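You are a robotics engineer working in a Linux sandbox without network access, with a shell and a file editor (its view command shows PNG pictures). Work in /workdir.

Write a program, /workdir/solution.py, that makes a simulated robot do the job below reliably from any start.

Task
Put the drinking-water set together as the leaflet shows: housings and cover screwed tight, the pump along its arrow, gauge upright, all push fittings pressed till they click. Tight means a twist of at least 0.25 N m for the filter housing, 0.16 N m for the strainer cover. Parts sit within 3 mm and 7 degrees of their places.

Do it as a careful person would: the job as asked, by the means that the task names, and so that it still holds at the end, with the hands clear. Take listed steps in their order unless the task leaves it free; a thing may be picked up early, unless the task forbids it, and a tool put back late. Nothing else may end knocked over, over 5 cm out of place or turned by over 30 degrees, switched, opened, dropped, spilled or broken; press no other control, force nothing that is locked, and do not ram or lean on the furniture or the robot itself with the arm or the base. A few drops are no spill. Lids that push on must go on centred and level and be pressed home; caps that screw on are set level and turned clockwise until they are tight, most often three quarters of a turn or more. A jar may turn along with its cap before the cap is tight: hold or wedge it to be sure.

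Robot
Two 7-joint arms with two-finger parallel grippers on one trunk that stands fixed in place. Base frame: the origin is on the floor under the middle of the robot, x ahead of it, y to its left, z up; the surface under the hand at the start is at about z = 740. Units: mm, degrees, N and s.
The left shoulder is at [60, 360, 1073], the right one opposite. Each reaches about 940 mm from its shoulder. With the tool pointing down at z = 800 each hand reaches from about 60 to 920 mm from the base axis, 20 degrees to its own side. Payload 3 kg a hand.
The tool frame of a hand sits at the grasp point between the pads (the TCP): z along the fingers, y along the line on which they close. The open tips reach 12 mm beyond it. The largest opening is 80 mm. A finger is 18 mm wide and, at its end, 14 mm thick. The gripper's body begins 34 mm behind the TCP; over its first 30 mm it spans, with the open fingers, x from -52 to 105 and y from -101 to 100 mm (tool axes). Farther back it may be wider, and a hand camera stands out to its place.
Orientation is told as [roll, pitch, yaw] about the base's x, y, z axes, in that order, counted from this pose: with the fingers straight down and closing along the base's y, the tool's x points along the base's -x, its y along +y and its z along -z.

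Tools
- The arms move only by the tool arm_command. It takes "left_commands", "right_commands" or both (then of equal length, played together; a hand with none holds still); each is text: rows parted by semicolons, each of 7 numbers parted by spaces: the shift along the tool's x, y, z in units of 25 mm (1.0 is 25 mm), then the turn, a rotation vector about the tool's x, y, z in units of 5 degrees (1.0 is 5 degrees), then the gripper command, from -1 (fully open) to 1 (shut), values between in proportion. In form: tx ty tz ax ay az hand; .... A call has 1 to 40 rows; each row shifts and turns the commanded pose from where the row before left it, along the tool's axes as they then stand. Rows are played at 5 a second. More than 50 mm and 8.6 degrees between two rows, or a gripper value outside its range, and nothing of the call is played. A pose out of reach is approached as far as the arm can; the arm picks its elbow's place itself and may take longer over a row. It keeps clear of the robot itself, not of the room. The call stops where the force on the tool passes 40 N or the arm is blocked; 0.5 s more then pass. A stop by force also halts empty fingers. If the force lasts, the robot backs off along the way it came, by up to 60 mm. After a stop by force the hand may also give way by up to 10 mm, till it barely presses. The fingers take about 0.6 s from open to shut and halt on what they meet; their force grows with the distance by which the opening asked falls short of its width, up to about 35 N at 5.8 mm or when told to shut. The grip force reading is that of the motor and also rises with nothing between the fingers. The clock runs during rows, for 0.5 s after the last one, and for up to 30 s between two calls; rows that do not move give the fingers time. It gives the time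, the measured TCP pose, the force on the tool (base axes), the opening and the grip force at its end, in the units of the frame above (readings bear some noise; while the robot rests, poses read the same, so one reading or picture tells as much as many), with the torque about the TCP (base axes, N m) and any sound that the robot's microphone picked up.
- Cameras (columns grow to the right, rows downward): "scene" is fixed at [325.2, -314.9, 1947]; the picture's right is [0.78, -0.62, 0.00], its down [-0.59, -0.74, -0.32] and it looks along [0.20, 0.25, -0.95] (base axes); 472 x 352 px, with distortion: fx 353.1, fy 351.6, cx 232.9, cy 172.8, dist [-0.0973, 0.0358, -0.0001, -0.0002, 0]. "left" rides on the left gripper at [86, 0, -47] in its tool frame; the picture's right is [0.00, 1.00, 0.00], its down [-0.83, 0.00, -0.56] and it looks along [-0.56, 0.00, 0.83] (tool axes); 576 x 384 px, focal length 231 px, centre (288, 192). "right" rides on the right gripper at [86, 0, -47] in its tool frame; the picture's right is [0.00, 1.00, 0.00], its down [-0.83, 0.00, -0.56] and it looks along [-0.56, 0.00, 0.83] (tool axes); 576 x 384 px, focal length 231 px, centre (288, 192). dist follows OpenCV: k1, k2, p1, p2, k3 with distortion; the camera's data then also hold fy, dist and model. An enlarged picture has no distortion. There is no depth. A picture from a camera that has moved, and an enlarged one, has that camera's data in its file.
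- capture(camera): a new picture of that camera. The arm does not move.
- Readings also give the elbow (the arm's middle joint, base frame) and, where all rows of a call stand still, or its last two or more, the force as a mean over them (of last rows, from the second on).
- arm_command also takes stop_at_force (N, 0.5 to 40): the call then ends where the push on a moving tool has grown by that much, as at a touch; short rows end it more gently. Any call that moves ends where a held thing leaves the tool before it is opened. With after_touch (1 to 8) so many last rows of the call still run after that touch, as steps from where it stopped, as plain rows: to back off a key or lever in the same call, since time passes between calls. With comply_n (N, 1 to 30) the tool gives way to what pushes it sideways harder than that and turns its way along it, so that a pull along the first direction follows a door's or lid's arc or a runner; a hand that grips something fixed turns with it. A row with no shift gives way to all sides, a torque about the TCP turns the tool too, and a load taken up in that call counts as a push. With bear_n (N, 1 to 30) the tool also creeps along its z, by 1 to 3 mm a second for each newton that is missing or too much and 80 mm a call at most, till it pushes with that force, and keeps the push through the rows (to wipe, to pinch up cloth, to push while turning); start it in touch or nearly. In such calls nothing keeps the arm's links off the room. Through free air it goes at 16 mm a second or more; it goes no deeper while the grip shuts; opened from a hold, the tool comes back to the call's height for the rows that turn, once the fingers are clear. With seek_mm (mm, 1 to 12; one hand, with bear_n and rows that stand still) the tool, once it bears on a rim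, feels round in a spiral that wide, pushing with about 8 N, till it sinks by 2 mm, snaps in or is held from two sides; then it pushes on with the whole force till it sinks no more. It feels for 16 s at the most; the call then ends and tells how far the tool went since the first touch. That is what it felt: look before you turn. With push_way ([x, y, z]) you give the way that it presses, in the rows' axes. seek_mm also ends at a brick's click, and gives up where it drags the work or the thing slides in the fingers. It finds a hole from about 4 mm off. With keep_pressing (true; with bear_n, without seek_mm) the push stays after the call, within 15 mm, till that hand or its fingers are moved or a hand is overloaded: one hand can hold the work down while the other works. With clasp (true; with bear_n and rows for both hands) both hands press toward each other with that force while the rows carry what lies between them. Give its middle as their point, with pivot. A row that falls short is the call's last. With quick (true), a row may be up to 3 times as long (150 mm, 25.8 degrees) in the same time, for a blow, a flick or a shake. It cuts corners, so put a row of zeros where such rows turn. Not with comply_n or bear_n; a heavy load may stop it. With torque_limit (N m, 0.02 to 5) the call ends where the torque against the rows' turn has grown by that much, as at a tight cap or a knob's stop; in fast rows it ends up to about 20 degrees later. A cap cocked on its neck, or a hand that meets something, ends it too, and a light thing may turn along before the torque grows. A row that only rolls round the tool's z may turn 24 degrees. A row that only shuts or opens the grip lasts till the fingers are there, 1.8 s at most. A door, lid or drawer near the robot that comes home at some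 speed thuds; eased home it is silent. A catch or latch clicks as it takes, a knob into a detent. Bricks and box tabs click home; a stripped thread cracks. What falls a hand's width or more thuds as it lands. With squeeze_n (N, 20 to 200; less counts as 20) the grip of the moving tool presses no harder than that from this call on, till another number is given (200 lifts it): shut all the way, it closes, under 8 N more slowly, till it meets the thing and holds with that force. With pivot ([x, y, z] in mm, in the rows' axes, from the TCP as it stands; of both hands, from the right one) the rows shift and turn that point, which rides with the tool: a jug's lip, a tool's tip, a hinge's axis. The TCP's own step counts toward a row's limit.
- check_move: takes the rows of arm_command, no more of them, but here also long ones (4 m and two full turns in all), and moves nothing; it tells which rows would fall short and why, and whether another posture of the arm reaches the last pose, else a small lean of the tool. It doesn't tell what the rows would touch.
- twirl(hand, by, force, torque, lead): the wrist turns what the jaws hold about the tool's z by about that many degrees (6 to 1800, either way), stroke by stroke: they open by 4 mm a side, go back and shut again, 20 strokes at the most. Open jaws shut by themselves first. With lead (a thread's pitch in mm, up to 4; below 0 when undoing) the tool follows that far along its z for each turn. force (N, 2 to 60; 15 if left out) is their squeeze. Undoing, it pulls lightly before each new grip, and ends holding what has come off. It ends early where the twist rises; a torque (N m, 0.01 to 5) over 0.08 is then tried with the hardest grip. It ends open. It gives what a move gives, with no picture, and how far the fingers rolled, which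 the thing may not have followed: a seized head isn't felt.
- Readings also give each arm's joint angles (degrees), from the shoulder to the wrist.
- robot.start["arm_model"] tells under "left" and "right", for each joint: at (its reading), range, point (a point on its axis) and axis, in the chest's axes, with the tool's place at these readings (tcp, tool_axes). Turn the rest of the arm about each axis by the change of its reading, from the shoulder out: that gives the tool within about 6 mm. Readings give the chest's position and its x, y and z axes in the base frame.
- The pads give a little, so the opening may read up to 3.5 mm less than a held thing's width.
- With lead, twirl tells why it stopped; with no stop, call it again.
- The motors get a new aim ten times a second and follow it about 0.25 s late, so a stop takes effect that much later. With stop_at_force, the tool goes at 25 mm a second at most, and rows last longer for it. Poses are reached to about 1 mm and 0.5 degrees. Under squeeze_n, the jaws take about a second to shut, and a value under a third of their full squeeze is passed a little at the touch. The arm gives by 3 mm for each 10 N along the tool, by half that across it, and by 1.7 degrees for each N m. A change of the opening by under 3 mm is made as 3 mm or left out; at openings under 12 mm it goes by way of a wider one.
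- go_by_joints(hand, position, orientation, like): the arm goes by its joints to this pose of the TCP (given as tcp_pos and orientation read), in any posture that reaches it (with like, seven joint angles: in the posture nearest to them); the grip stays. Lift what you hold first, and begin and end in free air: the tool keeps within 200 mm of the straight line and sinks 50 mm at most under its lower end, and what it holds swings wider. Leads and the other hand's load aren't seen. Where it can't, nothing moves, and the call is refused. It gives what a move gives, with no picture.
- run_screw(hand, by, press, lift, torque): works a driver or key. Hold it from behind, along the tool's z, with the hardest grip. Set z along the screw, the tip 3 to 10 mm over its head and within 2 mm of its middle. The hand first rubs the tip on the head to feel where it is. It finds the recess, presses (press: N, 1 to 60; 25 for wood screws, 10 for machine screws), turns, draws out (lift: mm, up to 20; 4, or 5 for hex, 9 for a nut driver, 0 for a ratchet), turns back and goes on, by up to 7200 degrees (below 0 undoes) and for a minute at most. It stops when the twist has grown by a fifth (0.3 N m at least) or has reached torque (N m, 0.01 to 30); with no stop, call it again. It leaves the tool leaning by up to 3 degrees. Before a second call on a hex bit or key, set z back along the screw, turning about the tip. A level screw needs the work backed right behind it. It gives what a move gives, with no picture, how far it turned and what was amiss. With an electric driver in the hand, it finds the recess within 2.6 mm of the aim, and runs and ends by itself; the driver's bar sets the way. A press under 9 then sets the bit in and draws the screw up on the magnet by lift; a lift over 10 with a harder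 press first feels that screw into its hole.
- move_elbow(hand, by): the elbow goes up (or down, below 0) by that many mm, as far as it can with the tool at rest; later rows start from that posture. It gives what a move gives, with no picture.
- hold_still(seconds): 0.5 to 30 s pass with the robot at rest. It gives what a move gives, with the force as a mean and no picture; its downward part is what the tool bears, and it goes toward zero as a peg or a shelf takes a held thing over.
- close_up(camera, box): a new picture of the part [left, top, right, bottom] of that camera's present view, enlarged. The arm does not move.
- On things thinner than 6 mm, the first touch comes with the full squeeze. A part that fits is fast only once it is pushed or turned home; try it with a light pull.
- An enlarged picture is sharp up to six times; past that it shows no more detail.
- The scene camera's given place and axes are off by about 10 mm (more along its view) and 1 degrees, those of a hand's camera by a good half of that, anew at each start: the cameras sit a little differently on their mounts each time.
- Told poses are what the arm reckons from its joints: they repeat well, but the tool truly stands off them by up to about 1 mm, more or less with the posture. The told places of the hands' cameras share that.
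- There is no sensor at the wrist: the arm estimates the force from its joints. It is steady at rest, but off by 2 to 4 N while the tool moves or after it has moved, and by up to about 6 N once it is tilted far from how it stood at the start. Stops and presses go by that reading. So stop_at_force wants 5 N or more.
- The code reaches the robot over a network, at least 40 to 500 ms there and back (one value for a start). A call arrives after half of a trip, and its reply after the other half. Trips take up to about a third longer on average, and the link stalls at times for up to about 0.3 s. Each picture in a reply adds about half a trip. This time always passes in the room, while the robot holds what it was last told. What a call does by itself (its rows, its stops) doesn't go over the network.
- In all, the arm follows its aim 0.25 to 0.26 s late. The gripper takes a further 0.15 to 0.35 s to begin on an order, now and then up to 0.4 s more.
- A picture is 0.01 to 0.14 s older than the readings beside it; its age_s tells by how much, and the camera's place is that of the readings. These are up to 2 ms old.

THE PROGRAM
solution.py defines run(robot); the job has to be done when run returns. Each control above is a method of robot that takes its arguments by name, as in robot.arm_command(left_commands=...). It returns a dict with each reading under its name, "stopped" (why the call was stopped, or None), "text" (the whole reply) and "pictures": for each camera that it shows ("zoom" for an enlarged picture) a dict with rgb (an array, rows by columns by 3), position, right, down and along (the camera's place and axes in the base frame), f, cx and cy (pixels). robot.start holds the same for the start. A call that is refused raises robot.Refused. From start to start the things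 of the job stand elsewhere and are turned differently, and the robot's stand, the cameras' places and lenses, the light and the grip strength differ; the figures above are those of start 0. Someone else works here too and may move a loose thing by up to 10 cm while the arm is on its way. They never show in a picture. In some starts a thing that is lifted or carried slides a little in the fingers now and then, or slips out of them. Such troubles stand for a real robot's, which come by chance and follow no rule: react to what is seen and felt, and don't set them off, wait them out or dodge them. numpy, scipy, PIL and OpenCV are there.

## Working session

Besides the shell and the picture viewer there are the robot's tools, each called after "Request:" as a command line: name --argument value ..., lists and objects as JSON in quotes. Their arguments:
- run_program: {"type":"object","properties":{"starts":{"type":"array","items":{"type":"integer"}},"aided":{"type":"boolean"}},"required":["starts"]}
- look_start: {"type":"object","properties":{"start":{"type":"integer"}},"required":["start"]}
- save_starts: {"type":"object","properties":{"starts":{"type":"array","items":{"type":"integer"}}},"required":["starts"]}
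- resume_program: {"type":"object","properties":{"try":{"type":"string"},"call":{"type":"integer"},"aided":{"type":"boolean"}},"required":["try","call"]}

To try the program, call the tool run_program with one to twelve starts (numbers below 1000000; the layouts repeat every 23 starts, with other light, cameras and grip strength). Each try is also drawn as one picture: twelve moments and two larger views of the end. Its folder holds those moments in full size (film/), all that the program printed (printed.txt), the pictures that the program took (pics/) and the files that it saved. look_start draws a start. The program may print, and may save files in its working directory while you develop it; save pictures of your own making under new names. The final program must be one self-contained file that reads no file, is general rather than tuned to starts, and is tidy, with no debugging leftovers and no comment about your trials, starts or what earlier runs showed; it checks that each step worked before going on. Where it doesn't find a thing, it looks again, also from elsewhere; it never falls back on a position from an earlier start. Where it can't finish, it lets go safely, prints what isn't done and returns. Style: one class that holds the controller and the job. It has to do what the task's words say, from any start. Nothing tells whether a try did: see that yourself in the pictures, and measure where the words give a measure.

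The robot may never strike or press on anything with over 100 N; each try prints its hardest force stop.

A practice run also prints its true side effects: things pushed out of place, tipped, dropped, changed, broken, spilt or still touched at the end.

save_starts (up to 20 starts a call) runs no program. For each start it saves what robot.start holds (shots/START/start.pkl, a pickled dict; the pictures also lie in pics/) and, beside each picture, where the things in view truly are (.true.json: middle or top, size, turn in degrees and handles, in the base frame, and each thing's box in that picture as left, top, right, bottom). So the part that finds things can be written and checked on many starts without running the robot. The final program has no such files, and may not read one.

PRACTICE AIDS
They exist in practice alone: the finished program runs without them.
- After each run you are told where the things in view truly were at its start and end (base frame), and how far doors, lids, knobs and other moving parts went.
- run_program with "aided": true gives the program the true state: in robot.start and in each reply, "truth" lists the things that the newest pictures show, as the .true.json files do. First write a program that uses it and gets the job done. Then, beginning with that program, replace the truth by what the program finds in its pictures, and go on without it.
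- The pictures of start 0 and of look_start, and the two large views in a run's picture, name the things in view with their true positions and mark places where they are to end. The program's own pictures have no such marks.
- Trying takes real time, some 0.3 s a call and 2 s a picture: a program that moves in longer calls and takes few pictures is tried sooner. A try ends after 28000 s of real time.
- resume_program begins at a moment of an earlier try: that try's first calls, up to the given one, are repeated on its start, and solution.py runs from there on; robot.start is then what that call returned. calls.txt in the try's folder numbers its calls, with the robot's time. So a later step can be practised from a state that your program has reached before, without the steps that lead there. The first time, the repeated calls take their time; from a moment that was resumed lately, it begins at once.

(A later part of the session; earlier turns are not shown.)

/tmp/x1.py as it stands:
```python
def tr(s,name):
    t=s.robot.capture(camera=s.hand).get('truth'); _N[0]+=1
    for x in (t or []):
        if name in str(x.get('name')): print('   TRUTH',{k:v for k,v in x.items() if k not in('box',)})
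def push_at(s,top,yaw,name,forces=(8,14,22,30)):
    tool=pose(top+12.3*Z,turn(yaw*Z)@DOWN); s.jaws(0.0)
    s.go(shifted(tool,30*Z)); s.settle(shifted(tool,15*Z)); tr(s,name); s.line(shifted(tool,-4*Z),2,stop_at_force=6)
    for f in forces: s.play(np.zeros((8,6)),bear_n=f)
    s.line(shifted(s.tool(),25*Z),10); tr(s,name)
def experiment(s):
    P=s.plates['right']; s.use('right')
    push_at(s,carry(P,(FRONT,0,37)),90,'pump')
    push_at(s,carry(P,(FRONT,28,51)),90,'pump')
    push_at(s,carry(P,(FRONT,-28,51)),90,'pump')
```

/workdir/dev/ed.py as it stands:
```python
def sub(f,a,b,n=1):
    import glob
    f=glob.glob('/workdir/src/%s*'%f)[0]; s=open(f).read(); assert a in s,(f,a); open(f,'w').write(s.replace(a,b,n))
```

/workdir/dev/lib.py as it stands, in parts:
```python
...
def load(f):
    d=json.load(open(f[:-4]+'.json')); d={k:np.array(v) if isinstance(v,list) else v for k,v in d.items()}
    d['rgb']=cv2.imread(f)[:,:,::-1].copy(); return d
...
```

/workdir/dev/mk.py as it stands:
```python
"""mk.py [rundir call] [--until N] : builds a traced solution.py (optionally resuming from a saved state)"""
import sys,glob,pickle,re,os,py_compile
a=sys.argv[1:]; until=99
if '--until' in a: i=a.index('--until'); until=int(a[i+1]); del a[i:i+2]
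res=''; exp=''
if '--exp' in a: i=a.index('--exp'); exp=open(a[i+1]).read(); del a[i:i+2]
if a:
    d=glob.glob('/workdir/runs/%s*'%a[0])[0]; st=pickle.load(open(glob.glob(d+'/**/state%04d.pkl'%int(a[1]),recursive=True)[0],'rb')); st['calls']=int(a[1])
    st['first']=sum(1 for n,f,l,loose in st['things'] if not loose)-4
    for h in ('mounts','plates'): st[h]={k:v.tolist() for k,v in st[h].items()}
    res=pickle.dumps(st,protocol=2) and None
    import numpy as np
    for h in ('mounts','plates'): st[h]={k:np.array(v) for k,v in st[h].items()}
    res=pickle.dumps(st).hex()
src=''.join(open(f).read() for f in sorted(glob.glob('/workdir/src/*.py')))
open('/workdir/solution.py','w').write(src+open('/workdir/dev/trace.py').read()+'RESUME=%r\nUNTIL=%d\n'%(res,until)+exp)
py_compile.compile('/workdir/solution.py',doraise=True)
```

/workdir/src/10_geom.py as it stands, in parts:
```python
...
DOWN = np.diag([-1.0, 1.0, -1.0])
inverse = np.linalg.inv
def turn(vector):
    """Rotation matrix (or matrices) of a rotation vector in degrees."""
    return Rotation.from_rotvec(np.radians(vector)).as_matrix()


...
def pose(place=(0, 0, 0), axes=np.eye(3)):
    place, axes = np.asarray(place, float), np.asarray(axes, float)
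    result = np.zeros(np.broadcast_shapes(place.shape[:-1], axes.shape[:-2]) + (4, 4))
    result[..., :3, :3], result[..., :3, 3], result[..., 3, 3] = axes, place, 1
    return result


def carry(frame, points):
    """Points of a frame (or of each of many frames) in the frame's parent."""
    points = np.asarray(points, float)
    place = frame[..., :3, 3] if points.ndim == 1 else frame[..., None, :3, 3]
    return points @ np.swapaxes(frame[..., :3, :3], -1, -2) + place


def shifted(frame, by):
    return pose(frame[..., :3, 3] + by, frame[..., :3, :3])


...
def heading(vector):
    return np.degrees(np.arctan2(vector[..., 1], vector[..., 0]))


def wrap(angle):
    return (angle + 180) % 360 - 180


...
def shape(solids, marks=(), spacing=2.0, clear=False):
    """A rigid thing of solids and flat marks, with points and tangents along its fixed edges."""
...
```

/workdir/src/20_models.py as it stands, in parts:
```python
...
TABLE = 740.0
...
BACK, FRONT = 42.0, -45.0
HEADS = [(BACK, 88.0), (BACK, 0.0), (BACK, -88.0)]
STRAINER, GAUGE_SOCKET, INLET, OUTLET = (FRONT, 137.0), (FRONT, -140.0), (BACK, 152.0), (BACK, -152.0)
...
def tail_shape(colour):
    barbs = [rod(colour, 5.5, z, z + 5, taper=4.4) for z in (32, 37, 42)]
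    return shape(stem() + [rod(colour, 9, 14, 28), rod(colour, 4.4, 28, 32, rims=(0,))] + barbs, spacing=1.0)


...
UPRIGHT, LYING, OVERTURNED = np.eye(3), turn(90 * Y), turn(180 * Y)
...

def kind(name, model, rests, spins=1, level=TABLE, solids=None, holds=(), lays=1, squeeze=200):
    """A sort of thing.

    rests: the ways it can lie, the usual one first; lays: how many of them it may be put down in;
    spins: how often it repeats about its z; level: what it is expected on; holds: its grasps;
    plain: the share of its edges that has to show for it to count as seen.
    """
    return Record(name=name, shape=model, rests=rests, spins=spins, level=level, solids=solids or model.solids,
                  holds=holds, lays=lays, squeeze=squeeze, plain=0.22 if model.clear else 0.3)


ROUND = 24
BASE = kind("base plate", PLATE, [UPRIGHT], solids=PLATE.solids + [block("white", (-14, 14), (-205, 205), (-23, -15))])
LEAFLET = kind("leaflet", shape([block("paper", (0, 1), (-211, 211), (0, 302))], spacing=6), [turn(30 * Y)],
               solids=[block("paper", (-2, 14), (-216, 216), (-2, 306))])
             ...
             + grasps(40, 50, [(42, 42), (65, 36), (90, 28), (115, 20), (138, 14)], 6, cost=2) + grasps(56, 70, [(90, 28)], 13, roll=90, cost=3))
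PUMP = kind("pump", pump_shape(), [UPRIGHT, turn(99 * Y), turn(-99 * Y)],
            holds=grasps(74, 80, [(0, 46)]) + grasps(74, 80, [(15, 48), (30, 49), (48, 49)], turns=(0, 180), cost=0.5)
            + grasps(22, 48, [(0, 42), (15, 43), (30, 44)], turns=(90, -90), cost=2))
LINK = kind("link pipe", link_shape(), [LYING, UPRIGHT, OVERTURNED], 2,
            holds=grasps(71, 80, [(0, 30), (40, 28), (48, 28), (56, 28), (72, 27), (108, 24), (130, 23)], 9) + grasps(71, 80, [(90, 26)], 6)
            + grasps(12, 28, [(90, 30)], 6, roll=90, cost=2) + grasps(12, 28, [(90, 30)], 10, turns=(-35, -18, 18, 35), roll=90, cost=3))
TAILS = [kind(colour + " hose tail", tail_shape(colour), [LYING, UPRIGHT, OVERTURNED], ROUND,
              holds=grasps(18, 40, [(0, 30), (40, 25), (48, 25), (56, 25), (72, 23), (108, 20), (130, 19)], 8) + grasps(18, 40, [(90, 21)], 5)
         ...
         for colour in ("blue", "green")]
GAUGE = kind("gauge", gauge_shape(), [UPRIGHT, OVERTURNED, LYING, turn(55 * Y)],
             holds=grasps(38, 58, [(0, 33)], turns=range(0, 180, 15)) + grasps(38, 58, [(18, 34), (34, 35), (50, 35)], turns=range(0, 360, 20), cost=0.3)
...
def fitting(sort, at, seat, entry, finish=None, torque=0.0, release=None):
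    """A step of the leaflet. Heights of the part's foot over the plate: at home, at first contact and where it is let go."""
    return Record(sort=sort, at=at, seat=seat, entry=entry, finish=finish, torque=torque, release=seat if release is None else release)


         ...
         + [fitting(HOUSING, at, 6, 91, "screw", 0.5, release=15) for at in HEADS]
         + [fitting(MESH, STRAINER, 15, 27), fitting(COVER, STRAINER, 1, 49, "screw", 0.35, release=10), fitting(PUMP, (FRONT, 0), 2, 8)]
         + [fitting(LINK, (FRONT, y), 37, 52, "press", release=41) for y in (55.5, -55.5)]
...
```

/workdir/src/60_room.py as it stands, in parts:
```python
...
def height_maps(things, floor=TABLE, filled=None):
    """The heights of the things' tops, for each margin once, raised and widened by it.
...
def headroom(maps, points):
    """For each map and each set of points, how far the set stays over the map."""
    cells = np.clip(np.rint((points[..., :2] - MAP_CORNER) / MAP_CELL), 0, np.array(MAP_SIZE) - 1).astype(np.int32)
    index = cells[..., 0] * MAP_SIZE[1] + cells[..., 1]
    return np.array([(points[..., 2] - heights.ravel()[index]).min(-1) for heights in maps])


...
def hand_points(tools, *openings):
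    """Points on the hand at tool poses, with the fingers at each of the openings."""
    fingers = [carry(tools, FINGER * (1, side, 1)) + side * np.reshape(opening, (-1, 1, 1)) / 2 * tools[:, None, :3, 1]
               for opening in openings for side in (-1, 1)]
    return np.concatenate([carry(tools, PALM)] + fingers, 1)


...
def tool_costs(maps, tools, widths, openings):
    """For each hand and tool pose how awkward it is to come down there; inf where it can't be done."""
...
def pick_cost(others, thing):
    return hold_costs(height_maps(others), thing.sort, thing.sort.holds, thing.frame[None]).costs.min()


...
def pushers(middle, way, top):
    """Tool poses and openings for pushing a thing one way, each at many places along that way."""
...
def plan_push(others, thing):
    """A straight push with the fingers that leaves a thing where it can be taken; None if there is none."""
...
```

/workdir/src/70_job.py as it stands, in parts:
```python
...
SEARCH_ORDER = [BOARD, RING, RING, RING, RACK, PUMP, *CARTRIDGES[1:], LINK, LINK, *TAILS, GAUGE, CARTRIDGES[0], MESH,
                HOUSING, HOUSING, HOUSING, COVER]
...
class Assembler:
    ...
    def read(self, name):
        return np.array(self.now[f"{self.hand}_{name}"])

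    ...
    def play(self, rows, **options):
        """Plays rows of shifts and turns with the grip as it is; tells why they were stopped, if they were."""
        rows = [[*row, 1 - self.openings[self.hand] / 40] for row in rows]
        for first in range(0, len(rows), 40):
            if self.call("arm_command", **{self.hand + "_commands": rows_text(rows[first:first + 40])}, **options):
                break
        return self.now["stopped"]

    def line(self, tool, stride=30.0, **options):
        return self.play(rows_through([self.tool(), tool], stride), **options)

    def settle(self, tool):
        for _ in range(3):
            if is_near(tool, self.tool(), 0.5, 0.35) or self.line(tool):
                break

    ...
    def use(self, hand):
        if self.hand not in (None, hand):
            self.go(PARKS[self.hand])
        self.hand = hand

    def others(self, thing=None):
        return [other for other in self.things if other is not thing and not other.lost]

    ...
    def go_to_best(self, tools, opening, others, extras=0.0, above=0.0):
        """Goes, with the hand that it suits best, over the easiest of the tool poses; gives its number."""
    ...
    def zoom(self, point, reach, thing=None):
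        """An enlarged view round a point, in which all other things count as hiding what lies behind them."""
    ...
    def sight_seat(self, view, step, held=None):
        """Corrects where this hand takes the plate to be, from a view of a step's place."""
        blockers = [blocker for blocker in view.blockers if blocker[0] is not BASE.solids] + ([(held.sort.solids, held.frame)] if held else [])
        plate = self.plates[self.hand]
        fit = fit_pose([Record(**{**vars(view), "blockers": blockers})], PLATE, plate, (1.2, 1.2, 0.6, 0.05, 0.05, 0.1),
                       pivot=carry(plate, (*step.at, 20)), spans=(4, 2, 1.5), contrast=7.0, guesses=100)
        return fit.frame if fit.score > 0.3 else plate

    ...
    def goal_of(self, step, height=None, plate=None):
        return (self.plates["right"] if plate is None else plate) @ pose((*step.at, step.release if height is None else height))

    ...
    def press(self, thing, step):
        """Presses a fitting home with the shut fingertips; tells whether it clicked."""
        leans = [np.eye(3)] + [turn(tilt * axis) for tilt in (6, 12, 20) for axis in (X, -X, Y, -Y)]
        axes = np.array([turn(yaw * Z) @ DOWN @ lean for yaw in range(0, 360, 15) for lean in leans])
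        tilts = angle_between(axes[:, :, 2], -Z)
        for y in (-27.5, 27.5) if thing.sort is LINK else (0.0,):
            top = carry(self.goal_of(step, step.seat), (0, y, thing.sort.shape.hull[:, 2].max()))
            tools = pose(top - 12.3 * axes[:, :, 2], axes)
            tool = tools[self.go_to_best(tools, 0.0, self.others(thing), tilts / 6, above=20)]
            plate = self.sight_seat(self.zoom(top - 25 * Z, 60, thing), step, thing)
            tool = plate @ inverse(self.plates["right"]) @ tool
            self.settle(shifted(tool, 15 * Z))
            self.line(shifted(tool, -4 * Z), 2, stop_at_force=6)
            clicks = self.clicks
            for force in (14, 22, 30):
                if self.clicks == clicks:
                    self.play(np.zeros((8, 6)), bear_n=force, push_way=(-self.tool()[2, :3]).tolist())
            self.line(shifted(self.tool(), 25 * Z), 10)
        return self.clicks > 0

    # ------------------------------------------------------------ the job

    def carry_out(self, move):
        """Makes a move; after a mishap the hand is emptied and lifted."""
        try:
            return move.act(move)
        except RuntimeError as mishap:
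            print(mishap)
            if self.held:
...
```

Request:
resume_program --try "030_start0" --call 556 --aided true

```text
start 0: the program ran to its end; ended at 1085 s after 38 calls; force stops 1, the hardest at 40 N; side effects: none; picture: runs/031_start0/film.png
truly, at the start (base frame, mm): seal ring middle [522.0, 329.0, 750.0], turned -96.0 degrees; white cartridge middle [604.0, 225.0, 775.0], turned -85.0 degrees; seal ring middle [612.0, 319.0, 750.0], turned -96.0 degrees; black cartridge middle [384.0, 249.0, 775.0], turned -12.0 degrees; seal ring middle [701.0, 309.0, 750.0], turned -96.0 degrees; orange cartridge middle [819.0, 322.0, 775.0], turned -74.0 degrees; strainer mesh middle [583.0, 463.0, 757.0], turned 6.0 degrees; filter housing middle [918.0, -346.0, 768.0], turned 166.0 degrees; filter housing middle [815.0, -208.0, 768.0], turned -89.0 degrees; filter housing middle [466.0, 149.0, 768.0], turned 35.0 degrees; strainer cover middle [528.0, -16.0, 760.0], turned -29.0 degrees; water pump middle [715.0, -421.0, 765.0], turned -146.0 degrees; link pipe middle [449.0, -337.0, 748.0], turned -78.0 degrees; blue hose tail middle [456.0, -80.0, 749.0], turned 45.0 degrees; link pipe middle [890.0, -476.0, 748.0], turned 110.0 degrees; green hose tail middle [817.0, -488.0, 749.0], turned 60.0 degrees
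truly, at the end (base frame, mm): seal ring middle [711.0, -50.0, 766.0], turned 133.0 degrees; white cartridge middle [713.0, 38.0, 819.0], turned -103.0 degrees; seal ring middle [711.0, -138.0, 766.0], turned -107.0 degrees; black cartridge middle [713.0, -50.0, 819.0], turned -140.0 degrees; seal ring middle [712.0, 39.0, 766.0], turned -161.0 degrees; orange cartridge middle [712.0, -139.0, 819.0], turned -160.0 degrees; strainer mesh middle [625.0, 88.0, 795.0], turned -39.0 degrees; filter housing middle [712.0, -138.0, 821.0], turned -67.0 degrees; filter housing middle [712.0, -50.0, 821.0], turned -69.0 degrees; filter housing middle [712.0, 38.0, 821.0], turned 73.0 degrees; strainer cover middle [625.0, 87.0, 792.0], turned 90.0 degrees; water pump middle [625.0, -50.0, 790.0], turned -89.0 degrees; link pipe middle [449.0, -337.0, 748.0], turned -78.0 degrees; blue hose tail middle [456.0, -80.0, 749.0], turned 45.0 degrees; link pipe middle [890.0, -476.0, 748.0], turned 110.0 degrees; green hose tail middle [817.0, -488.0, 749.0], turned 60.0 degrees
uch as was 
. arm_command {'bear_n': 8} c=563 tcp [626.2 -49.3 838.4] F [-1.1 -0.4  7.7] w 0.0 heard None rolled None STOP None
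. arm_command {'bear_n': 14} c=564 tcp [626.8 -49.1 837.5] F [-3.2 -1.4 13.5] w 0.0 heard None rolled None STOP None
. arm_command {'bear_n': 22} c=565 tcp [627.2 -48.7 836.3] F [-7.4 -4.5 22.3] w 0.0 heard None rolled None STOP None
. arm_command {'bear_n': 30} c=566 tcp [628.1 -48.6 835.3] F [-8.5 -4.9 29.7] w 0.0 heard None rolled None STOP None
   TRUTH {'name': 'water pump', 'centre': [625.0, -50.0, 790.0], 'size': [86.0, 44.0, 50.0], 'yaw': -89.0, 'tilt': 0, 'foot_top_z': [765.0, 815.0]}
   TRUTH {'name': 'water pump', 'centre': [625.0, -50.0, 790.0], 'size': [86.0, 44.0, 50.0], 'yaw': -89.0, 'tilt': 0, 'foot_top_z': [765.0, 815.0]}
. arm_command {'stop_at_force': 6} c=575 tcp [625.3 -21.9 839.5] F [-0.4  0.7  0.9] w 0.0 heard None rolled None STOP the force on the tool changed by as much as was 
. arm_command {'bear_n': 8} c=576 tcp [626.1 -21.6 838.2] F [-2.1 -1.6  8.5] w 0.0 heard None rolled None STOP None
. arm_command {'bear_n': 14} c=577 tcp [626.8 -21.4 837.1] F [-3.9 -2.1 14.1] w 0.0 heard None rolled None STOP None
. arm_command {'bear_n': 22} c=578 tcp [627.6 -21.1 836.1] F [-4.9 -3.4 22.5] w 0.0 heard None rolled None STOP None
. arm_command {'bear_n': 30} c=579 tcp [628.6 -20.7 834.8] F [-8.3 -6.8 29.4] w 0.0 heard None rolled None STOP None
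   TRUTH {'name': 'water pump', 'centre': [625.0, -50.0, 790.0], 'size': [86.0, 44.0, 50.0], 'yaw': -89.0, 'tilt': 0, 'foot_top_z': [765.0, 815.0]}
   TRUTH {'name': 'water pump', 'centre': [625.0, -50.0, 790.0], 'size': [86.0, 44.0, 50.0], 'yaw': -89.0, 'tilt': 0, 'foot_top_z': [765.0, 815.0]}
. arm_command {'stop_at_force': 6} c=588 tcp [625.5 -77.5 839.4] F [-1.2  0.7  2.6] w 0.0 heard None rolled None STOP the force on the tool changed by as much as was 
. arm_command {'bear_n': 8} c=589 tcp [626.  -77.5 838.4] F [0.  0.1 7.7] w 0.0 heard None rolled None STOP None
. arm_command {'bear_n': 14} c=590 tcp [626.4 -77.  837.2] F [-3.2 -1.1 13.5] w 0.0 heard None rolled None STOP None
. arm_command {'bear_n': 22} c=591 tcp [627.1 -76.6 835.9] F [-3.3 -2.7 21.6] w 0.0 heard None rolled None STOP None
. arm_command {'bear_n': 30} c=592 tcp [628.1 -76.3 834.3] F [-7.1 -4.2 29.2] w 0.0 heard None rolled None STOP None
   TRUTH {'name': 'water pump', 'centre': [625.0, -50.0, 790.0], 'size': [86.0, 44.0, 50.0], 'yaw': -89.0, 'tilt': 0, 'foot_top_z': [765.0, 815.0]}
cpu 1 calls 594
```

```bash
cd /workdir && sed -i "s/,90,'pump')/,0,'pump')/" /tmp/x1.py && python3 dev/mk.py 030 556 --exp /tmp/x1.py
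```

```text
(no output)
```

Request:
resume_program --try "030_start0" --call 556 --aided true

```text
start 0: the program ran to its end; ended at 1090 s after 39 calls; force stops 0; side effects: none; picture: runs/032_start0/film.png
truly, at the start (base frame, mm): seal ring middle [522.0, 329.0, 750.0], turned -96.0 degrees; white cartridge middle [604.0, 225.0, 775.0], turned -85.0 degrees; seal ring middle [612.0, 319.0, 750.0], turned -96.0 degrees; black cartridge middle [384.0, 249.0, 775.0], turned -12.0 degrees; seal ring middle [701.0, 309.0, 750.0], turned -96.0 degrees; orange cartridge middle [819.0, 322.0, 775.0], turned -74.0 degrees; strainer mesh middle [583.0, 463.0, 757.0], turned 6.0 degrees; filter housing middle [918.0, -346.0, 768.0], turned 166.0 degrees; filter housing middle [815.0, -208.0, 768.0], turned -89.0 degrees; filter housing middle [466.0, 149.0, 768.0], turned 35.0 degrees; strainer cover middle [528.0, -16.0, 760.0], turned -29.0 degrees; water pump middle [715.0, -421.0, 765.0], turned -146.0 degrees; link pipe middle [449.0, -337.0, 748.0], turned -78.0 degrees; blue hose tail middle [456.0, -80.0, 749.0], turned 45.0 degrees; link pipe middle [890.0, -476.0, 748.0], turned 110.0 degrees; green hose tail middle [817.0, -488.0, 749.0], turned 60.0 degrees
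truly, at the end (base frame, mm): seal ring middle [711.0, -50.0, 766.0], turned 133.0 degrees; white cartridge middle [713.0, 38.0, 819.0], turned -103.0 degrees; seal ring middle [711.0, -138.0, 766.0], turned -107.0 degrees; black cartridge middle [713.0, -50.0, 819.0], turned -140.0 degrees; seal ring middle [712.0, 39.0, 766.0], turned -161.0 degrees; orange cartridge middle [712.0, -139.0, 819.0], turned -160.0 degrees; strainer mesh middle [625.0, 88.0, 795.0], turned -39.0 degrees; filter housing middle [712.0, -138.0, 821.0], turned -67.0 degrees; filter housing middle [712.0, -50.0, 821.0], turned -69.0 degrees; filter housing middle [712.0, 38.0, 821.0], turned 73.0 degrees; strainer cover middle [625.0, 87.0, 792.0], turned 90.0 degrees; water pump middle [625.0, -50.0, 789.0], turned -90.0 degrees; link pipe middle [449.0, -337.0, 748.0], turned -78.0 degrees; blue hose tail middle [456.0, -80.0, 749.0], turned 45.0 degrees; link pipe middle [890.0, -476.0, 748.0], turned 110.0 degrees; green hose tail middle [817.0, -488.0, 749.0], turned 60.0 degrees
5.0]}
. arm_command {'bear_n': 8} c=563 tcp [625.6 -49.  811.5] F [-1.   0.9  6.7] w 0.0 heard None rolled None STOP None
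. arm_command {'bear_n': 14} c=564 tcp [625.8 -48.8 811.4] F [-3.9 -0.6 14.6] w 0.0 heard None rolled None STOP None
. arm_command {'bear_n': 22} c=565 tcp [625.6 -49.1 810.3] F [-9.7 -4.9 23.1] w 0.0 heard snap rolled None STOP None
. arm_command {'bear_n': 30} c=566 tcp [625.6 -49.1 810.3] F [-12.4  -6.2  29.4] w 0.0 heard None rolled None STOP None
   TRUTH {'name': 'water pump', 'centre': [625.0, -50.0, 789.0], 'size': [86.0, 44.0, 50.0], 'yaw': -90.0, 'tilt': 0, 'foot_top_z': [764.0, 814.0]}
   TRUTH {'name': 'water pump', 'centre': [625.0, -50.0, 789.0], 'size': [86.0, 44.0, 50.0], 'yaw': -90.0, 'tilt': 0, 'foot_top_z': [764.0, 814.0]}
. arm_command {'stop_at_force': 6} c=576 tcp [625.  -21.1 826.4] F [0.  0.4 1.2] w 0.0 heard None rolled None STOP the force on the tool changed by as much as was 
. arm_command {'bear_n': 8} c=577 tcp [625.1 -21.1 826.4] F [-2.4 -1.2  7.1] w 0.0 heard None rolled None STOP None
. arm_command {'bear_n': 14} c=578 tcp [625.1 -21.  826.3] F [-5.6 -3.  14.5] w 0.0 heard None rolled None STOP None
. arm_command {'bear_n': 22} c=579 tcp [625.1 -21.  826.3] F [-8.6 -5.1 22.3] w 0.0 heard None rolled None STOP None
. arm_command {'bear_n': 30} c=580 tcp [625.1 -21.  826.3] F [-11.7  -7.1  30.1] w 0.0 heard None rolled None STOP None
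   TRUTH {'name': 'water pump', 'centre': [625.0, -50.0, 789.0], 'size': [86.0, 44.0, 50.0], 'yaw': -90.0, 'tilt': 0, 'foot_top_z': [764.0, 814.0]}
   TRUTH {'name': 'water pump', 'centre': [625.0, -50.0, 789.0], 'size': [86.0, 44.0, 50.0], 'yaw': -90.0, 'tilt': 0, 'foot_top_z': [764.0, 814.0]}
. arm_command {'stop_at_force': 6} c=589 tcp [625.4 -77.6 826.2] F [0.  0.6 1.8] w 0.0 heard None rolled None STOP the force on the tool changed by as much as was 
. arm_command {'bear_n': 8} c=590 tcp [625.4 -77.6 826.2] F [-2.3 -0.6  7.9] w 0.0 heard None rolled None STOP None
. arm_command {'bear_n': 14} c=591 tcp [625.5 -77.6 826.1] F [-5.  -2.1 13.9] w 0.0 heard None rolled None STOP None
. arm_command {'bear_n': 22} c=592 tcp [625.5 -77.6 826.1] F [-8.4 -3.7 21.8] w 0.0 heard None rolled None STOP None
. arm_command {'bear_n': 30} c=593 tcp [625.5 -77.6 826.1] F [-11.8  -5.7  30.1] w 0.0 heard None rolled None STOP None
   TRUTH {'name': 'water pump', 'centre': [625.0, -50.0, 789.0], 'size': [86.0, 44.0, 50.0], 'yaw': -90.0, 'tilt': 0, 'foot_top_z': [764.0, 814.0]}
cpu 1 calls 595
```

```bash
cd /workdir && cut -c1-150 runs/032*/printed.txt | head -12
```

```text
   TRUTH {'name': 'water pump', 'centre': [625.0, -50.0, 790.0], 'size': [86.0, 44.0, 50.0], 'yaw': -89.0, 'tilt': 0, 'foot_top_z': [765.0, 815.0]}
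. arm_command {'bear_n': 8} c=563 tcp [625.6 -49.  811.5] F [-1.   0.9  6.7] w 0.0 heard None rolled None STOP None
. arm_command {'bear_n': 14} c=564 tcp [625.8 -48.8 811.4] F [-3.9 -0.6 14.6] w 0.0 heard None rolled None STOP None
. arm_command {'bear_n': 22} c=565 tcp [625.6 -49.1 810.3] F [-9.7 -4.9 23.1] w 0.0 heard snap rolled None STOP None
. arm_command {'bear_n': 30} c=566 tcp [625.6 -49.1 810.3] F [-12.4  -6.2  29.4] w 0.0 heard None rolled None STOP None
   TRUTH {'name': 'water pump', 'centre': [625.0, -50.0, 789.0], 'size': [86.0, 44.0, 50.0], 'yaw': -90.0, 'tilt': 0, 'foot_top_z': [764.0, 814.0]}
   TRUTH {'name': 'water pump', 'centre': [625.0, -50.0, 789.0], 'size': [86.0, 44.0, 50.0], 'yaw': -90.0, 'tilt': 0, 'foot_top_z': [764.0, 814.0]}
. arm_command {'stop_at_force': 6} c=576 tcp [625.  -21.1 826.4] F [0.  0.4 1.2] w 0.0 heard None rolled None STOP the force on the tool changed by as
. arm_command {'bear_n': 8} c=577 tcp [625.1 -21.1 826.4] F [-2.4 -1.2  7.1] w 0.0 heard None rolled None STOP None
. arm_command {'bear_n': 14} c=578 tcp [625.1 -21.  826.3] F [-5.6 -3.  14.5] w 0.0 heard None rolled None STOP None
. arm_command {'bear_n': 22} c=579 tcp [625.1 -21.  826.3] F [-8.6 -5.1 22.3] w 0.0 heard None rolled None STOP None
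. arm_command {'bear_n': 30} c=580 tcp [625.1 -21.  826.3] F [-11.7  -7.1  30.1] w 0.0 heard None rolled None STOP None
```

```bash
cd /workdir && python3 - <<'EOF'
s=open('/tmp/x1.py').read()
h=s[:s.index('def experiment')]
open('/tmp/x2.py','w').write(h+'''def experiment(s):
    P=s.plates['left']; s.use('left')
    push_at(s,carry(P,(*STRAINER,49)),0,'mesh')
''')
open('/tmp/x3.py','w').write(h+'''def experiment(s):
    P=s.plates['left']; s.use('left')
    for at,n in zip(HEADS,('white c','black c','orange c')): push_at(s,carry(P,(*at,91)),0,n,(10,20,30))
    push_at(s,carry(P,(BACK,88+36,5)),90,'ring',(10,20,30))
''')
EOF
python3 dev/mk.py 030 442 --exp /tmp/x2.py
```

```text
(no output)
```

Request:
resume_program --try "030_start0" --call 442 --aided true

```text
start 0: the program ran to its end; ended at 811 s after 11 calls; force stops 0; side effects: none; picture: runs/033_start0/film.png
truly, at the start (base frame, mm): seal ring middle [522.0, 329.0, 750.0], turned -96.0 degrees; white cartridge middle [604.0, 225.0, 775.0], turned -85.0 degrees; seal ring middle [612.0, 319.0, 750.0], turned -96.0 degrees; black cartridge middle [384.0, 249.0, 775.0], turned -12.0 degrees; seal ring middle [701.0, 309.0, 750.0], turned -96.0 degrees; orange cartridge middle [819.0, 322.0, 775.0], turned -74.0 degrees; strainer mesh middle [583.0, 463.0, 757.0], turned 6.0 degrees; filter housing middle [918.0, -346.0, 768.0], turned 166.0 degrees; filter housing middle [815.0, -208.0, 768.0], turned -89.0 degrees; filter housing middle [466.0, 149.0, 768.0], turned 35.0 degrees; strainer cover middle [528.0, -16.0, 760.0], turned -29.0 degrees; water pump middle [715.0, -421.0, 765.0], turned -146.0 degrees; link pipe middle [449.0, -337.0, 748.0], turned -78.0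 degrees; blue hose tail middle [456.0, -80.0, 749.0], turned 45.0 degrees; link pipe middle [890.0, -476.0, 748.0], turned 110.0 degrees; green hose tail middle [817.0, -488.0, 749.0], turned 60.0 degrees
truly, at the end (base frame, mm): seal ring middle [711.0, -50.0, 766.0], turned 133.0 degrees; white cartridge middle [713.0, 38.0, 819.0], turned -103.0 degrees; seal ring middle [711.0, -138.0, 766.0], turned -107.0 degrees; black cartridge middle [713.0, -50.0, 819.0], turned -140.0 degrees; seal ring middle [712.0, 39.0, 766.0], turned -161.0 degrees; orange cartridge middle [712.0, -139.0, 819.0], turned -160.0 degrees; strainer mesh middle [625.0, 88.0, 795.0], turned -39.0 degrees; filter housing middle [712.0, -138.0, 821.0], turned -67.0 degrees; filter housing middle [712.0, -50.0, 821.0], turned -69.0 degrees; filter housing middle [712.0, 38.0, 821.0], turned 73.0 degrees; strainer cover middle [528.0, -16.0, 760.0], turned -29.0 degrees; water pump middle [715.0, -421.0, 765.0], turned -146.0 degrees; link pipe middle [449.0, -337.0, 748.0], turned -78.0 degrees; blue hose tail middle [456.0, -80.0, 749.0], turned 45.0 degrees; link pipe middle [890.0, -476.0, 748.0], turned 110.0 degrees; green hose tail middle [817.0, -488.0, 749.0], turned 60.0 degrees
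   TRUTH {'name': 'strainer mesh', 'centre': [625.0, 88.0, 795.0], 'size': [23.0, 22.0, 34.0], 'yaw': -39.0, 'tilt': 0, 'foot_top_z': [778.0, 812.0]}
. arm_command {'stop_at_force': 6} c=447 tcp [625.5  86.9 824.2] F [-1.8  1.7  6.7] w 0.0 heard None rolled None STOP the force on the tool changed by as much as was 
. arm_command {'bear_n': 8} c=448 tcp [625.6  86.8 824.1] F [-1.9  0.7  9.3] w 0.0 heard None rolled None STOP None
. arm_command {'bear_n': 14} c=449 tcp [625.6  86.8 824.1] F [-4.5  1.9 15.7] w 0.0 heard None rolled None STOP None
. arm_command {'bear_n': 22} c=450 tcp [625.6  86.7 824.1] F [-6.8  3.3 21.8] w 0.0 heard None rolled None STOP None
. arm_command {'bear_n': 30} c=451 tcp [625.6  86.7 824. ] F [-10.    4.9  29.9] w 0.0 heard None rolled None STOP None
   TRUTH {'name': 'strainer mesh', 'centre': [625.0, 88.0, 795.0], 'size': [23.0, 22.0, 34.0], 'yaw': -39.0, 'tilt': 0, 'foot_top_z': [778.0, 812.0]}
cpu 1 calls 453
```

```bash
cd /workdir && python3 dev/mk.py 029 182 --exp /tmp/x3.py
```

```text
(no output)
```

Request:
resume_program --try "029_start0" --call 182 --aided true

```text
start 0: the program ran to its end; ended at 295 s after 25 calls; force stops 0; side effects: none; picture: runs/034_start0/film.png
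truly, at the start (base frame, mm): seal ring middle [522.0, 329.0, 750.0], turned -96.0 degrees; white cartridge middle [604.0, 225.0, 775.0], turned -85.0 degrees; seal ring middle [612.0, 319.0, 750.0], turned -96.0 degrees; black cartridge middle [384.0, 249.0, 775.0], turned -12.0 degrees; seal ring middle [701.0, 309.0, 750.0], turned -96.0 degrees; orange cartridge middle [819.0, 322.0, 775.0], turned -74.0 degrees; strainer mesh middle [583.0, 463.0, 757.0], turned 6.0 degrees; filter housing middle [918.0, -346.0, 768.0], turned 166.0 degrees; filter housing middle [815.0, -208.0, 768.0], turned -89.0 degrees; filter housing middle [466.0, 149.0, 768.0], turned 35.0 degrees; strainer cover middle [528.0, -16.0, 760.0], turned -29.0 degrees; water pump middle [715.0, -421.0, 765.0], turned -146.0 degrees; link pipe middle [449.0, -337.0, 748.0], turned -78.0 degrees; blue hose tail middle [456.0, -80.0, 749.0], turned 45.0 degrees; link pipe middle [890.0, -476.0, 748.0], turned 110.0 degrees; green hose tail middle [817.0, -488.0, 749.0], turned 60.0 degrees
truly, at the end (base frame, mm): seal ring middle [711.0, -50.0, 766.0], turned 133.0 degrees; white cartridge middle [712.0, 38.0, 819.0], turned -103.0 degrees; seal ring middle [711.0, -138.0, 766.0], turned -107.0 degrees; black cartridge middle [712.0, -50.0, 819.0], turned -140.0 degrees; seal ring middle [712.0, 39.0, 766.0], turned -161.0 degrees; orange cartridge middle [712.0, -139.0, 819.0], turned -160.0 degrees; filter housing middle [918.0, -346.0, 768.0], turned 166.0 degrees; filter housing middle [815.0, -208.0, 768.0], turned -89.0 degrees; filter housing middle [466.0, 149.0, 768.0], turned 35.0 degrees; strainer cover middle [528.0, -16.0, 760.0], turned -29.0 degrees; water pump middle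 [715.0, -421.0, 765.0], turned -146.0 degrees; link pipe middle [449.0, -337.0, 748.0], turned -78.0 degrees; blue hose tail middle [456.0, -80.0, 749.0], turned 45.0 degrees; link pipe middle [890.0, -476.0, 748.0], turned 110.0 degrees; green hose tail middle [817.0, -488.0, 749.0], turned 60.0 degrees; pressure gauge middle [516.0, -239.0, 760.0], turned 47.0 degrees
   TRUTH {'name': 'white cartridge', 'centre': [713.0, 38.0, 819.0], 'size': [34.0, 34.0, 70.0], 'yaw': -103.0, 'tilt': 0, 'foot_top_z': [784.0, 854.0]}
. arm_command {'stop_at_force': 6} c=188 tcp [711.7  38.2 866.1] F [-1.   3.1  1.3] w 0.0 heard None rolled None STOP the force on the tool changed by as much as was 
. arm_command {'bear_n': 10} c=189 tcp [711.9  38.  866.1] F [-4.1  4.9 10.1] w 0.0 heard None rolled None STOP None
. arm_command {'bear_n': 20} c=190 tcp [712.1  37.7 866.1] F [-6.9  4.9 18.9] w 0.0 heard None rolled None STOP None
. arm_command {'bear_n': 30} c=191 tcp [712.2  37.6 866.1] F [-11.5   7.3  30.6] w 0.0 heard None rolled None STOP None
   TRUTH {'name': 'white cartridge', 'centre': [712.0, 38.0, 819.0], 'size': [34.0, 34.0, 70.0], 'yaw': -103.0, 'tilt': 0, 'foot_top_z': [784.0, 854.0]}
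   TRUTH {'name': 'black cartridge', 'centre': [713.0, -50.0, 819.0], 'size': [34.0, 34.0, 70.0], 'yaw': -140.0, 'tilt': 0, 'foot_top_z': [784.0, 854.0]}
. arm_command {'bear_n': 10} c=201 tcp [712.8 -50.1 865.9] F [-4.1  3.2  9.9] w 0.0 heard None rolled None STOP None
. arm_command {'bear_n': 20} c=202 tcp [712.9 -50.2 866. ] F [-7.8  5.7 19.8] w 0.0 heard None rolled None STOP None
. arm_command {'bear_n': 30} c=203 tcp [712.9 -50.3 866. ] F [-11.3   8.1  29.6] w 0.0 heard None rolled None STOP None
   TRUTH {'name': 'black cartridge', 'centre': [712.0, -50.0, 819.0], 'size': [34.0, 34.0, 70.0], 'yaw': -140.0, 'tilt': 0, 'foot_top_z': [784.0, 854.0]}
Traceback (most recent call last):
  File "solution.py", line 1725, in run
    if 'experiment' in globals(): s.survey(); experiment(s)
                                              ~~~~~~~~~~^^^
  File "solution.py", line 1743, in experiment
    for at,n in zip(HEADS,('white c','black c','orange c')): push_at(s,carry(P,(*at,91)),0,n,(10,20,30))
                                                             ~~~~~~~^^^^^^^^^^^^^^^^^^^^^^^^^^^^^^^^^^^^
  File "solution.py", line 1738, in push_at
    s.go(shifted(tool,30*Z)); s.settle(shifted(tool,15*Z)); tr(s,name); s.line(shifted(tool,-4*Z),2,stop_at_force=6)
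    ~~~~^^^^^^^^^^^^^^^^^^^^
  File "solution.py", line 1161, in go
    return self.go(tool, False)
           ~~~~~~~^^^^^^^^^^^^^
  File "solution.py", line 1159, in go
    raise RuntimeError("there is no way for the arm")
RuntimeError: there is no way for the arm

cpu 1 calls 207
```

```bash
cd /workdir && cut -c1-140 runs/034*/printed.txt | head -40
```

```text
   TRUTH {'name': 'white cartridge', 'centre': [713.0, 38.0, 819.0], 'size': [34.0, 34.0, 70.0], 'yaw': -103.0, 'tilt': 0, 'foot_top_z': [78
. arm_command {'stop_at_force': 6} c=188 tcp [711.7  38.2 866.1] F [-1.   3.1  1.3] w 0.0 heard None rolled None STOP the force on the tool 
. arm_command {'bear_n': 10} c=189 tcp [711.9  38.  866.1] F [-4.1  4.9 10.1] w 0.0 heard None rolled None STOP None
. arm_command {'bear_n': 20} c=190 tcp [712.1  37.7 866.1] F [-6.9  4.9 18.9] w 0.0 heard None rolled None STOP None
. arm_command {'bear_n': 30} c=191 tcp [712.2  37.6 866.1] F [-11.5   7.3  30.6] w 0.0 heard None rolled None STOP None
   TRUTH {'name': 'white cartridge', 'centre': [712.0, 38.0, 819.0], 'size': [34.0, 34.0, 70.0], 'yaw': -103.0, 'tilt': 0, 'foot_top_z': [78
   TRUTH {'name': 'black cartridge', 'centre': [713.0, -50.0, 819.0], 'size': [34.0, 34.0, 70.0], 'yaw': -140.0, 'tilt': 0, 'foot_top_z': [7
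. arm_command {'bear_n': 10} c=201 tcp [712.8 -50.1 865.9] F [-4.1  3.2  9.9] w 0.0 heard None rolled None STOP None
. arm_command {'bear_n': 20} c=202 tcp [712.9 -50.2 866. ] F [-7.8  5.7 19.8] w 0.0 heard None rolled None STOP None
. arm_command {'bear_n': 30} c=203 tcp [712.9 -50.3 866. ] F [-11.3   8.1  29.6] w 0.0 heard None rolled None STOP None
   TRUTH {'name': 'black cartridge', 'centre': [712.0, -50.0, 819.0], 'size': [34.0, 34.0, 70.0], 'yaw': -140.0, 'tilt': 0, 'foot_top_z': [7
Traceback (most recent call last):
  File "solution.py", line 1725, in run
    if 'experiment' in globals(): s.survey(); experiment(s)
                                              ~~~~~~~~~~^^^
  File "solution.py", line 1743, in experiment
    for at,n in zip(HEADS,('white c','black c','orange c')): push_at(s,carry(P,(*at,91)),0,n,(10,20,30))
                                                             ~~~~~~~^^^^^^^^^^^^^^^^^^^^^^^^^^^^^^^^^^^^
  File "solution.py", line 1738, in push_at
    s.go(shifted(tool,30*Z)); s.settle(shifted(tool,15*Z)); tr(s,name); s.line(shifted(tool,-4*Z),2,stop_at_force=6)
    ~~~~^^^^^^^^^^^^^^^^^^^^
  File "solution.py", line 1161, in go
    return self.go(tool, False)
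           ~~~~~~~^^^^^^^^^^^^^
  File "solution.py", line 1159, in go
    raise RuntimeError("there is no way for the arm")
RuntimeError: there is no way for the arm

cpu 1 calls 207
```

```bash
cd /workdir && python3 - <<'EOF'
import sys; sys.path.insert(0,'dev')
from ed import sub
sub('20','''holds=(), lays=1, squeeze=200):''','''holds=(), lays=1, squeeze=200, presses=()):''')
sub('20','''    plain: the share''','''    presses: the points by which it is pressed home; plain: the share''')
sub('20','''holds=holds, lays=lays, squeeze=squeeze, plain''','''holds=holds, lays=lays, squeeze=squeeze, presses=presses, plain''')
sub('20','''[UPRIGHT, turn(99 * Y), turn(-99 * Y)],''','''[UPRIGHT, turn(99 * Y), turn(-99 * Y)], presses=[(0, 0, 36)],''')
sub('20','''[LYING, UPRIGHT, OVERTURNED], 2,''','''[LYING, UPRIGHT, OVERTURNED], 2, presses=[(0, 0, 35), (0, 27.5, 39), (0, -27.5, 39)],''')
sub('20','''tail_shape(colour), [LYING, UPRIGHT, OVERTURNED], ROUND,''','''tail_shape(colour), [LYING, UPRIGHT, OVERTURNED], ROUND, presses=[(0, 0, 47)],''')
sub('20','''LYING, turn(55 * Y)],''','''LYING, turn(55 * Y)], presses=[(0, 0, 39)],''')
sub('20','''fitting(PUMP, (FRONT, 0), 2, 8)]''','''fitting(PUMP, (FRONT, 0), 1, 8, "press", release=2)]''')
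s=open('src/70_job.py').read()
a=s.index('        for y in (-27.5, 27.5) if thing.sort is LINK'); b=s.index('    # ------------------------------------------------------------ the job')
s=s[:a]+'''        for point in thing.sort.presses * 2:
            if self.clicks:
                break
            top = carry(self.goal_of(step, step.seat), point)
            tools = pose(top - 12.3 * axes[:, :, 2], axes)
            clear = headroom(height_maps([thing])[:1], hand_points(shifted(tools, 9 * Z), 0))[0] > 0
            tool = tools[self.go_to_best(tools, 0.0, self.others(thing), np.where(clear, tilts / 6, np.inf), above=20)]
            plate = self.sight_seat(self.zoom(top - 25 * Z, 70, thing), step, thing)
            tool = plate @ inverse(self.plates["right"]) @ tool
            self.settle(shifted(tool, 15 * Z))
            self.line(shifted(tool, -4 * Z), 2, stop_at_force=6)
            for force in (16, 24, 30):
                if not self.clicks:
                    self.play(np.zeros((8, 6)), bear_n=force, push_way=(-self.tool()[2, :3]).tolist())
            self.line(shifted(self.tool(), 25 * Z), 10)
        return self.clicks > 0

'''+s[b:]
open('src/70_job.py','w').write(s)
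EOF
cat > /tmp/q2.py <<'EOF'
import sys; sys.path.insert(0,'/workdir/dev')
from lib import *
K={k.name:k for k in [BASE,LEAFLET]+SEARCH_ORDER}
F=pickle.load(open('/workdir/dev/found/6.pkl','rb'))
for n,f in F: print(n,carry(f,K[n].shape.middle).round(),f[:3,2].round(2))
T=[Record(sort=K[n],frame=f) for n,f in F]
h=height_maps(T)[0]; im=cv2.applyColorMap(np.uint8(np.clip((h-740)*2,0,255)),cv2.COLORMAP_JET)[::-1,::-1][120:520,150:750]; cv2.imwrite('/tmp/m.png',cv2.resize(im,None,fx=1.5,fy=1.5))
EOF
python3 /tmp/q2.py; python3 dev/sim.py 6
```

```text
base plate [719.   0. 776.] [ 0. -0.  1.]
leaflet [1034.   52.  870.] [ 0.5  -0.04  0.87]
board [ 631. -338.  749.] [0. 0. 1.]
seal ring [672. 410. 750.] [0. 0. 1.]
seal ring [585. 433. 750.] [0. 0. 1.]
seal ring [759. 386. 749.] [0. 0. 1.]
rack [693. 404. 744.] [0. 0. 1.]
pump [ 455. -299.  765.] [-0. -0.  1.]
black cartridge [550.  23. 775.] [ 0. -0.  1.]
orange cartridge [606. 311. 775.] [-0. -0.  1.]
link pipe [ 496. -387.  748.] [-0.12 -0.99  0.  ]
link pipe [ 470. -126.  748.] [0.2  0.98 0.  ]
blue hose tail [ 723. -392.  749.] [-0.93 -0.36  0.  ]
green hose tail [508. -51. 748.] [-0.49 -0.87 -0.  ]
gauge [ 940. -319.  759.] [ 0. -0.  1.]
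white cartridge [946. 375. 774.] [-0. -0.  1.]
strainer mesh [758. 237. 757.] [-0. -0.  1.]
filter housing [ 806. -266.  768.] [-0.28 -0.96 -0.  ]
filter housing [834. 301. 768.] [-1.   -0.08  0.  ]
filter housing [872.  75. 767.] [0.02 1.   0.  ]
strainer cover [424. 178. 760.] [-0.14  0.99 -0.  ]
6 21s  || FAIL fiho[871.  22.] lipi:R50h>40l(5). blta:R0>0(7)
```

View /tmp/m.png

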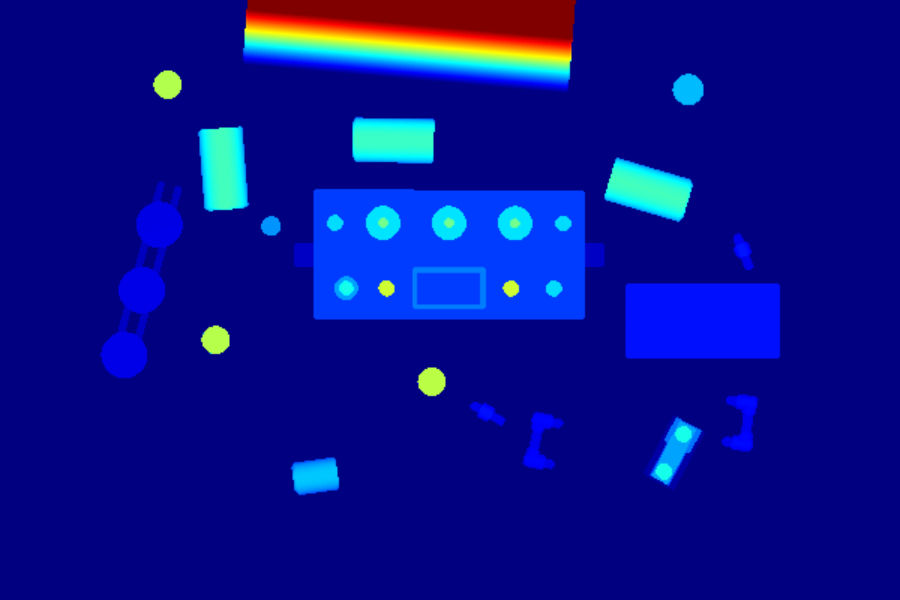

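```bash
cd /workdir && cat >> /tmp/q2.py <<'EOF'
th=T[19]; fixed=T[:3]+[T[6]]
for dx in (0,-20,-36):
    print(dx,[round(float(pick_cost(fixed,Record(sort=th.sort,frame=shifted(th.frame,(dx,d,0))))),1) for d in range(-380,261,40)])
t0=time.time(); p=plan_push(fixed,th); print(p and (p.cost,p.hand,p.opening,p.tool[:3,3],p.target[:3,3]-th.frame[:3,3]),time.time()-t0)
middle=carry(th.frame,th.sort.shape.middle); maps=height_maps(fixed); own=height_maps([th],floor=0)[:1]; way=np.array([0.02,1,0])
for tools,op in pushers(middle,way,795):
    gaps=headroom(own,hand_points(tools,op))[0]
    st=np.flatnonzero((np.minimum(gaps[:-7], gaps[1:-6]) > 0) & (gaps[2:-5] <= 0) & (gaps[7:] < -8))
    for s in tools[st]:
        c=tool_costs(maps,shifted(s,np.array([0,50,100,150,200])[:,None]*way),op,op)
        if np.isfinite(c[:,0]).any(): print(op,s[:3,3],s[:3,2],c[0],c[1])
EOF
python3 /tmp/q2.py | tail -n +22
```

```text
0 [2.0, 2.1, 2.2, 3.2, 4.6, inf, inf, inf, inf, inf, inf, 4.8, 3.3, 2.3, 2.1, 2.0, 2.0]
-20 [1.8, 1.9, 1.9, 2.9, inf, inf, inf, inf, inf, inf, inf, inf, 3.2, 1.9, 1.9, 1.8, 2.0]
-36 [0.6, 0.8, 1.2, 2.0, inf, inf, inf, inf, inf, inf, inf, inf, 1.8, 1.3, 0.9, 0.6, 0.9]
None 1.0435512065887451
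```

```bash
cd /workdir && python3 - <<'EOF'
import sys; sys.path.insert(0,'dev')
from ed import sub
sub('60','''    leans = [np.eye(3)] + [turn(tilt * turn(bearing * Z) @ -Y) for bearing in bearings for tilt in (12, 22, 28, 40)]
    axes = np.array([lean @ turn((heading(way) + yaw) * Z) @ DOWN for lean in leans for yaw in range(0, 360, 90)])
''','''    bearings = [0, *bearings, *(bearing + wrap(4 * (heading(way) - bearing)) / 4 for bearing in bearings)]
    axes = np.array([turn(bearing * Z) @ turn(-tilt * Y) @ DOWN @ turn(yaw * Z)
                     for bearing in np.unique(np.round(bearings)) for tilt in (0, 12, 22, 30, 38) for yaw in range(0, 360, 90)])
''')
sub('60','for height in (2.5, (top - TABLE) / 2):','for height in (2.5, 0.3 * (top - TABLE), 0.55 * (top - TABLE)):')
sub('60','''[:, 1:] + gains + opening / 40''','''[:, 1:] + gains
                    totals += opening / 40 + 10 * np.abs(start[:3, :2].T @ way).min()''')
sub('60','''            repeats = len(sort.holds) // 20 + sort.spins if abs(rest[2, 2]) > 0.99 else 1
''','''            repeats = sort.spins if abs(rest[2, 2]) > 0.99 else 1
''')
EOF
python3 /tmp/q2.py | tail -n +22 | head -24; python3 dev/sim.py 6 1 3 18 22 7
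```

```text
0 [2.0, 2.1, 2.2, 3.2, 4.6, inf, inf, inf, inf, inf, inf, 4.8, 3.3, 2.3, 2.1, 2.0, 2.0]
-20 [1.8, 1.9, 1.9, 2.9, inf, inf, inf, inf, inf, inf, inf, inf, 3.2, 1.9, 1.9, 1.8, 2.0]
-36 [0.6, 0.8, 1.2, 2.0, inf, inf, inf, inf, inf, inf, inf, inf, 1.8, 1.3, 0.9, 0.6, 0.9]
None 2.0524749755859375
0.0 [870.27   5.78 804.68] [ 0.54  0.29 -0.79] [ inf  inf  inf  inf 2.65] [2.97  inf  inf  inf  inf]
0.0 [870.27   5.78 804.68] [ 0.54  0.29 -0.79] [ inf  inf  inf  inf 3.08] [2.77  inf  inf  inf  inf]
6 30s  || FAIL fiho[871.  22.] lipi:R50h>40l(5). blta:R0>0(7)
1 22s  PUSH fiho R0 o0 [  4. -40.](5) || fiho:L0>0(8) fiho:R29lr>65h(10). lipi:R18h>18h(8) blta:R0>0(7)
3 27s  blta:R0>0(9) || seri:L44h>44h(5). fiho:R35h>55l(5). FAIL fiho[ 933. -452.] stco:L0>0(7) lipi:R50h>40l(5). lipi:R0>0(8)
18 16s  PUSH fiho R30h o0 [  3. 100.](6) || fiho:L25l>65h(10). fiho:L29lr>65h(10). blta:R0>0(7)
22 15s  PUSH lipi R12h o0 [  9. -18.](4) lipi:R18h>18h(10) stco:R25h>25h(11) || seri:L30h>30h(5). seri:L15h>15h(21) seri:R0>0(8). fiho:R35h>55l(5). fiho:L25h>25h(11) lipi:R34l>56h(5). blta:R0>0(8)
7 15s  || fiho:R35l>55h(5). fiho:R29hr>25h(13) lipi:R34h>56l(6). blta:R0>0(7) gaga:R0>0(16)
```

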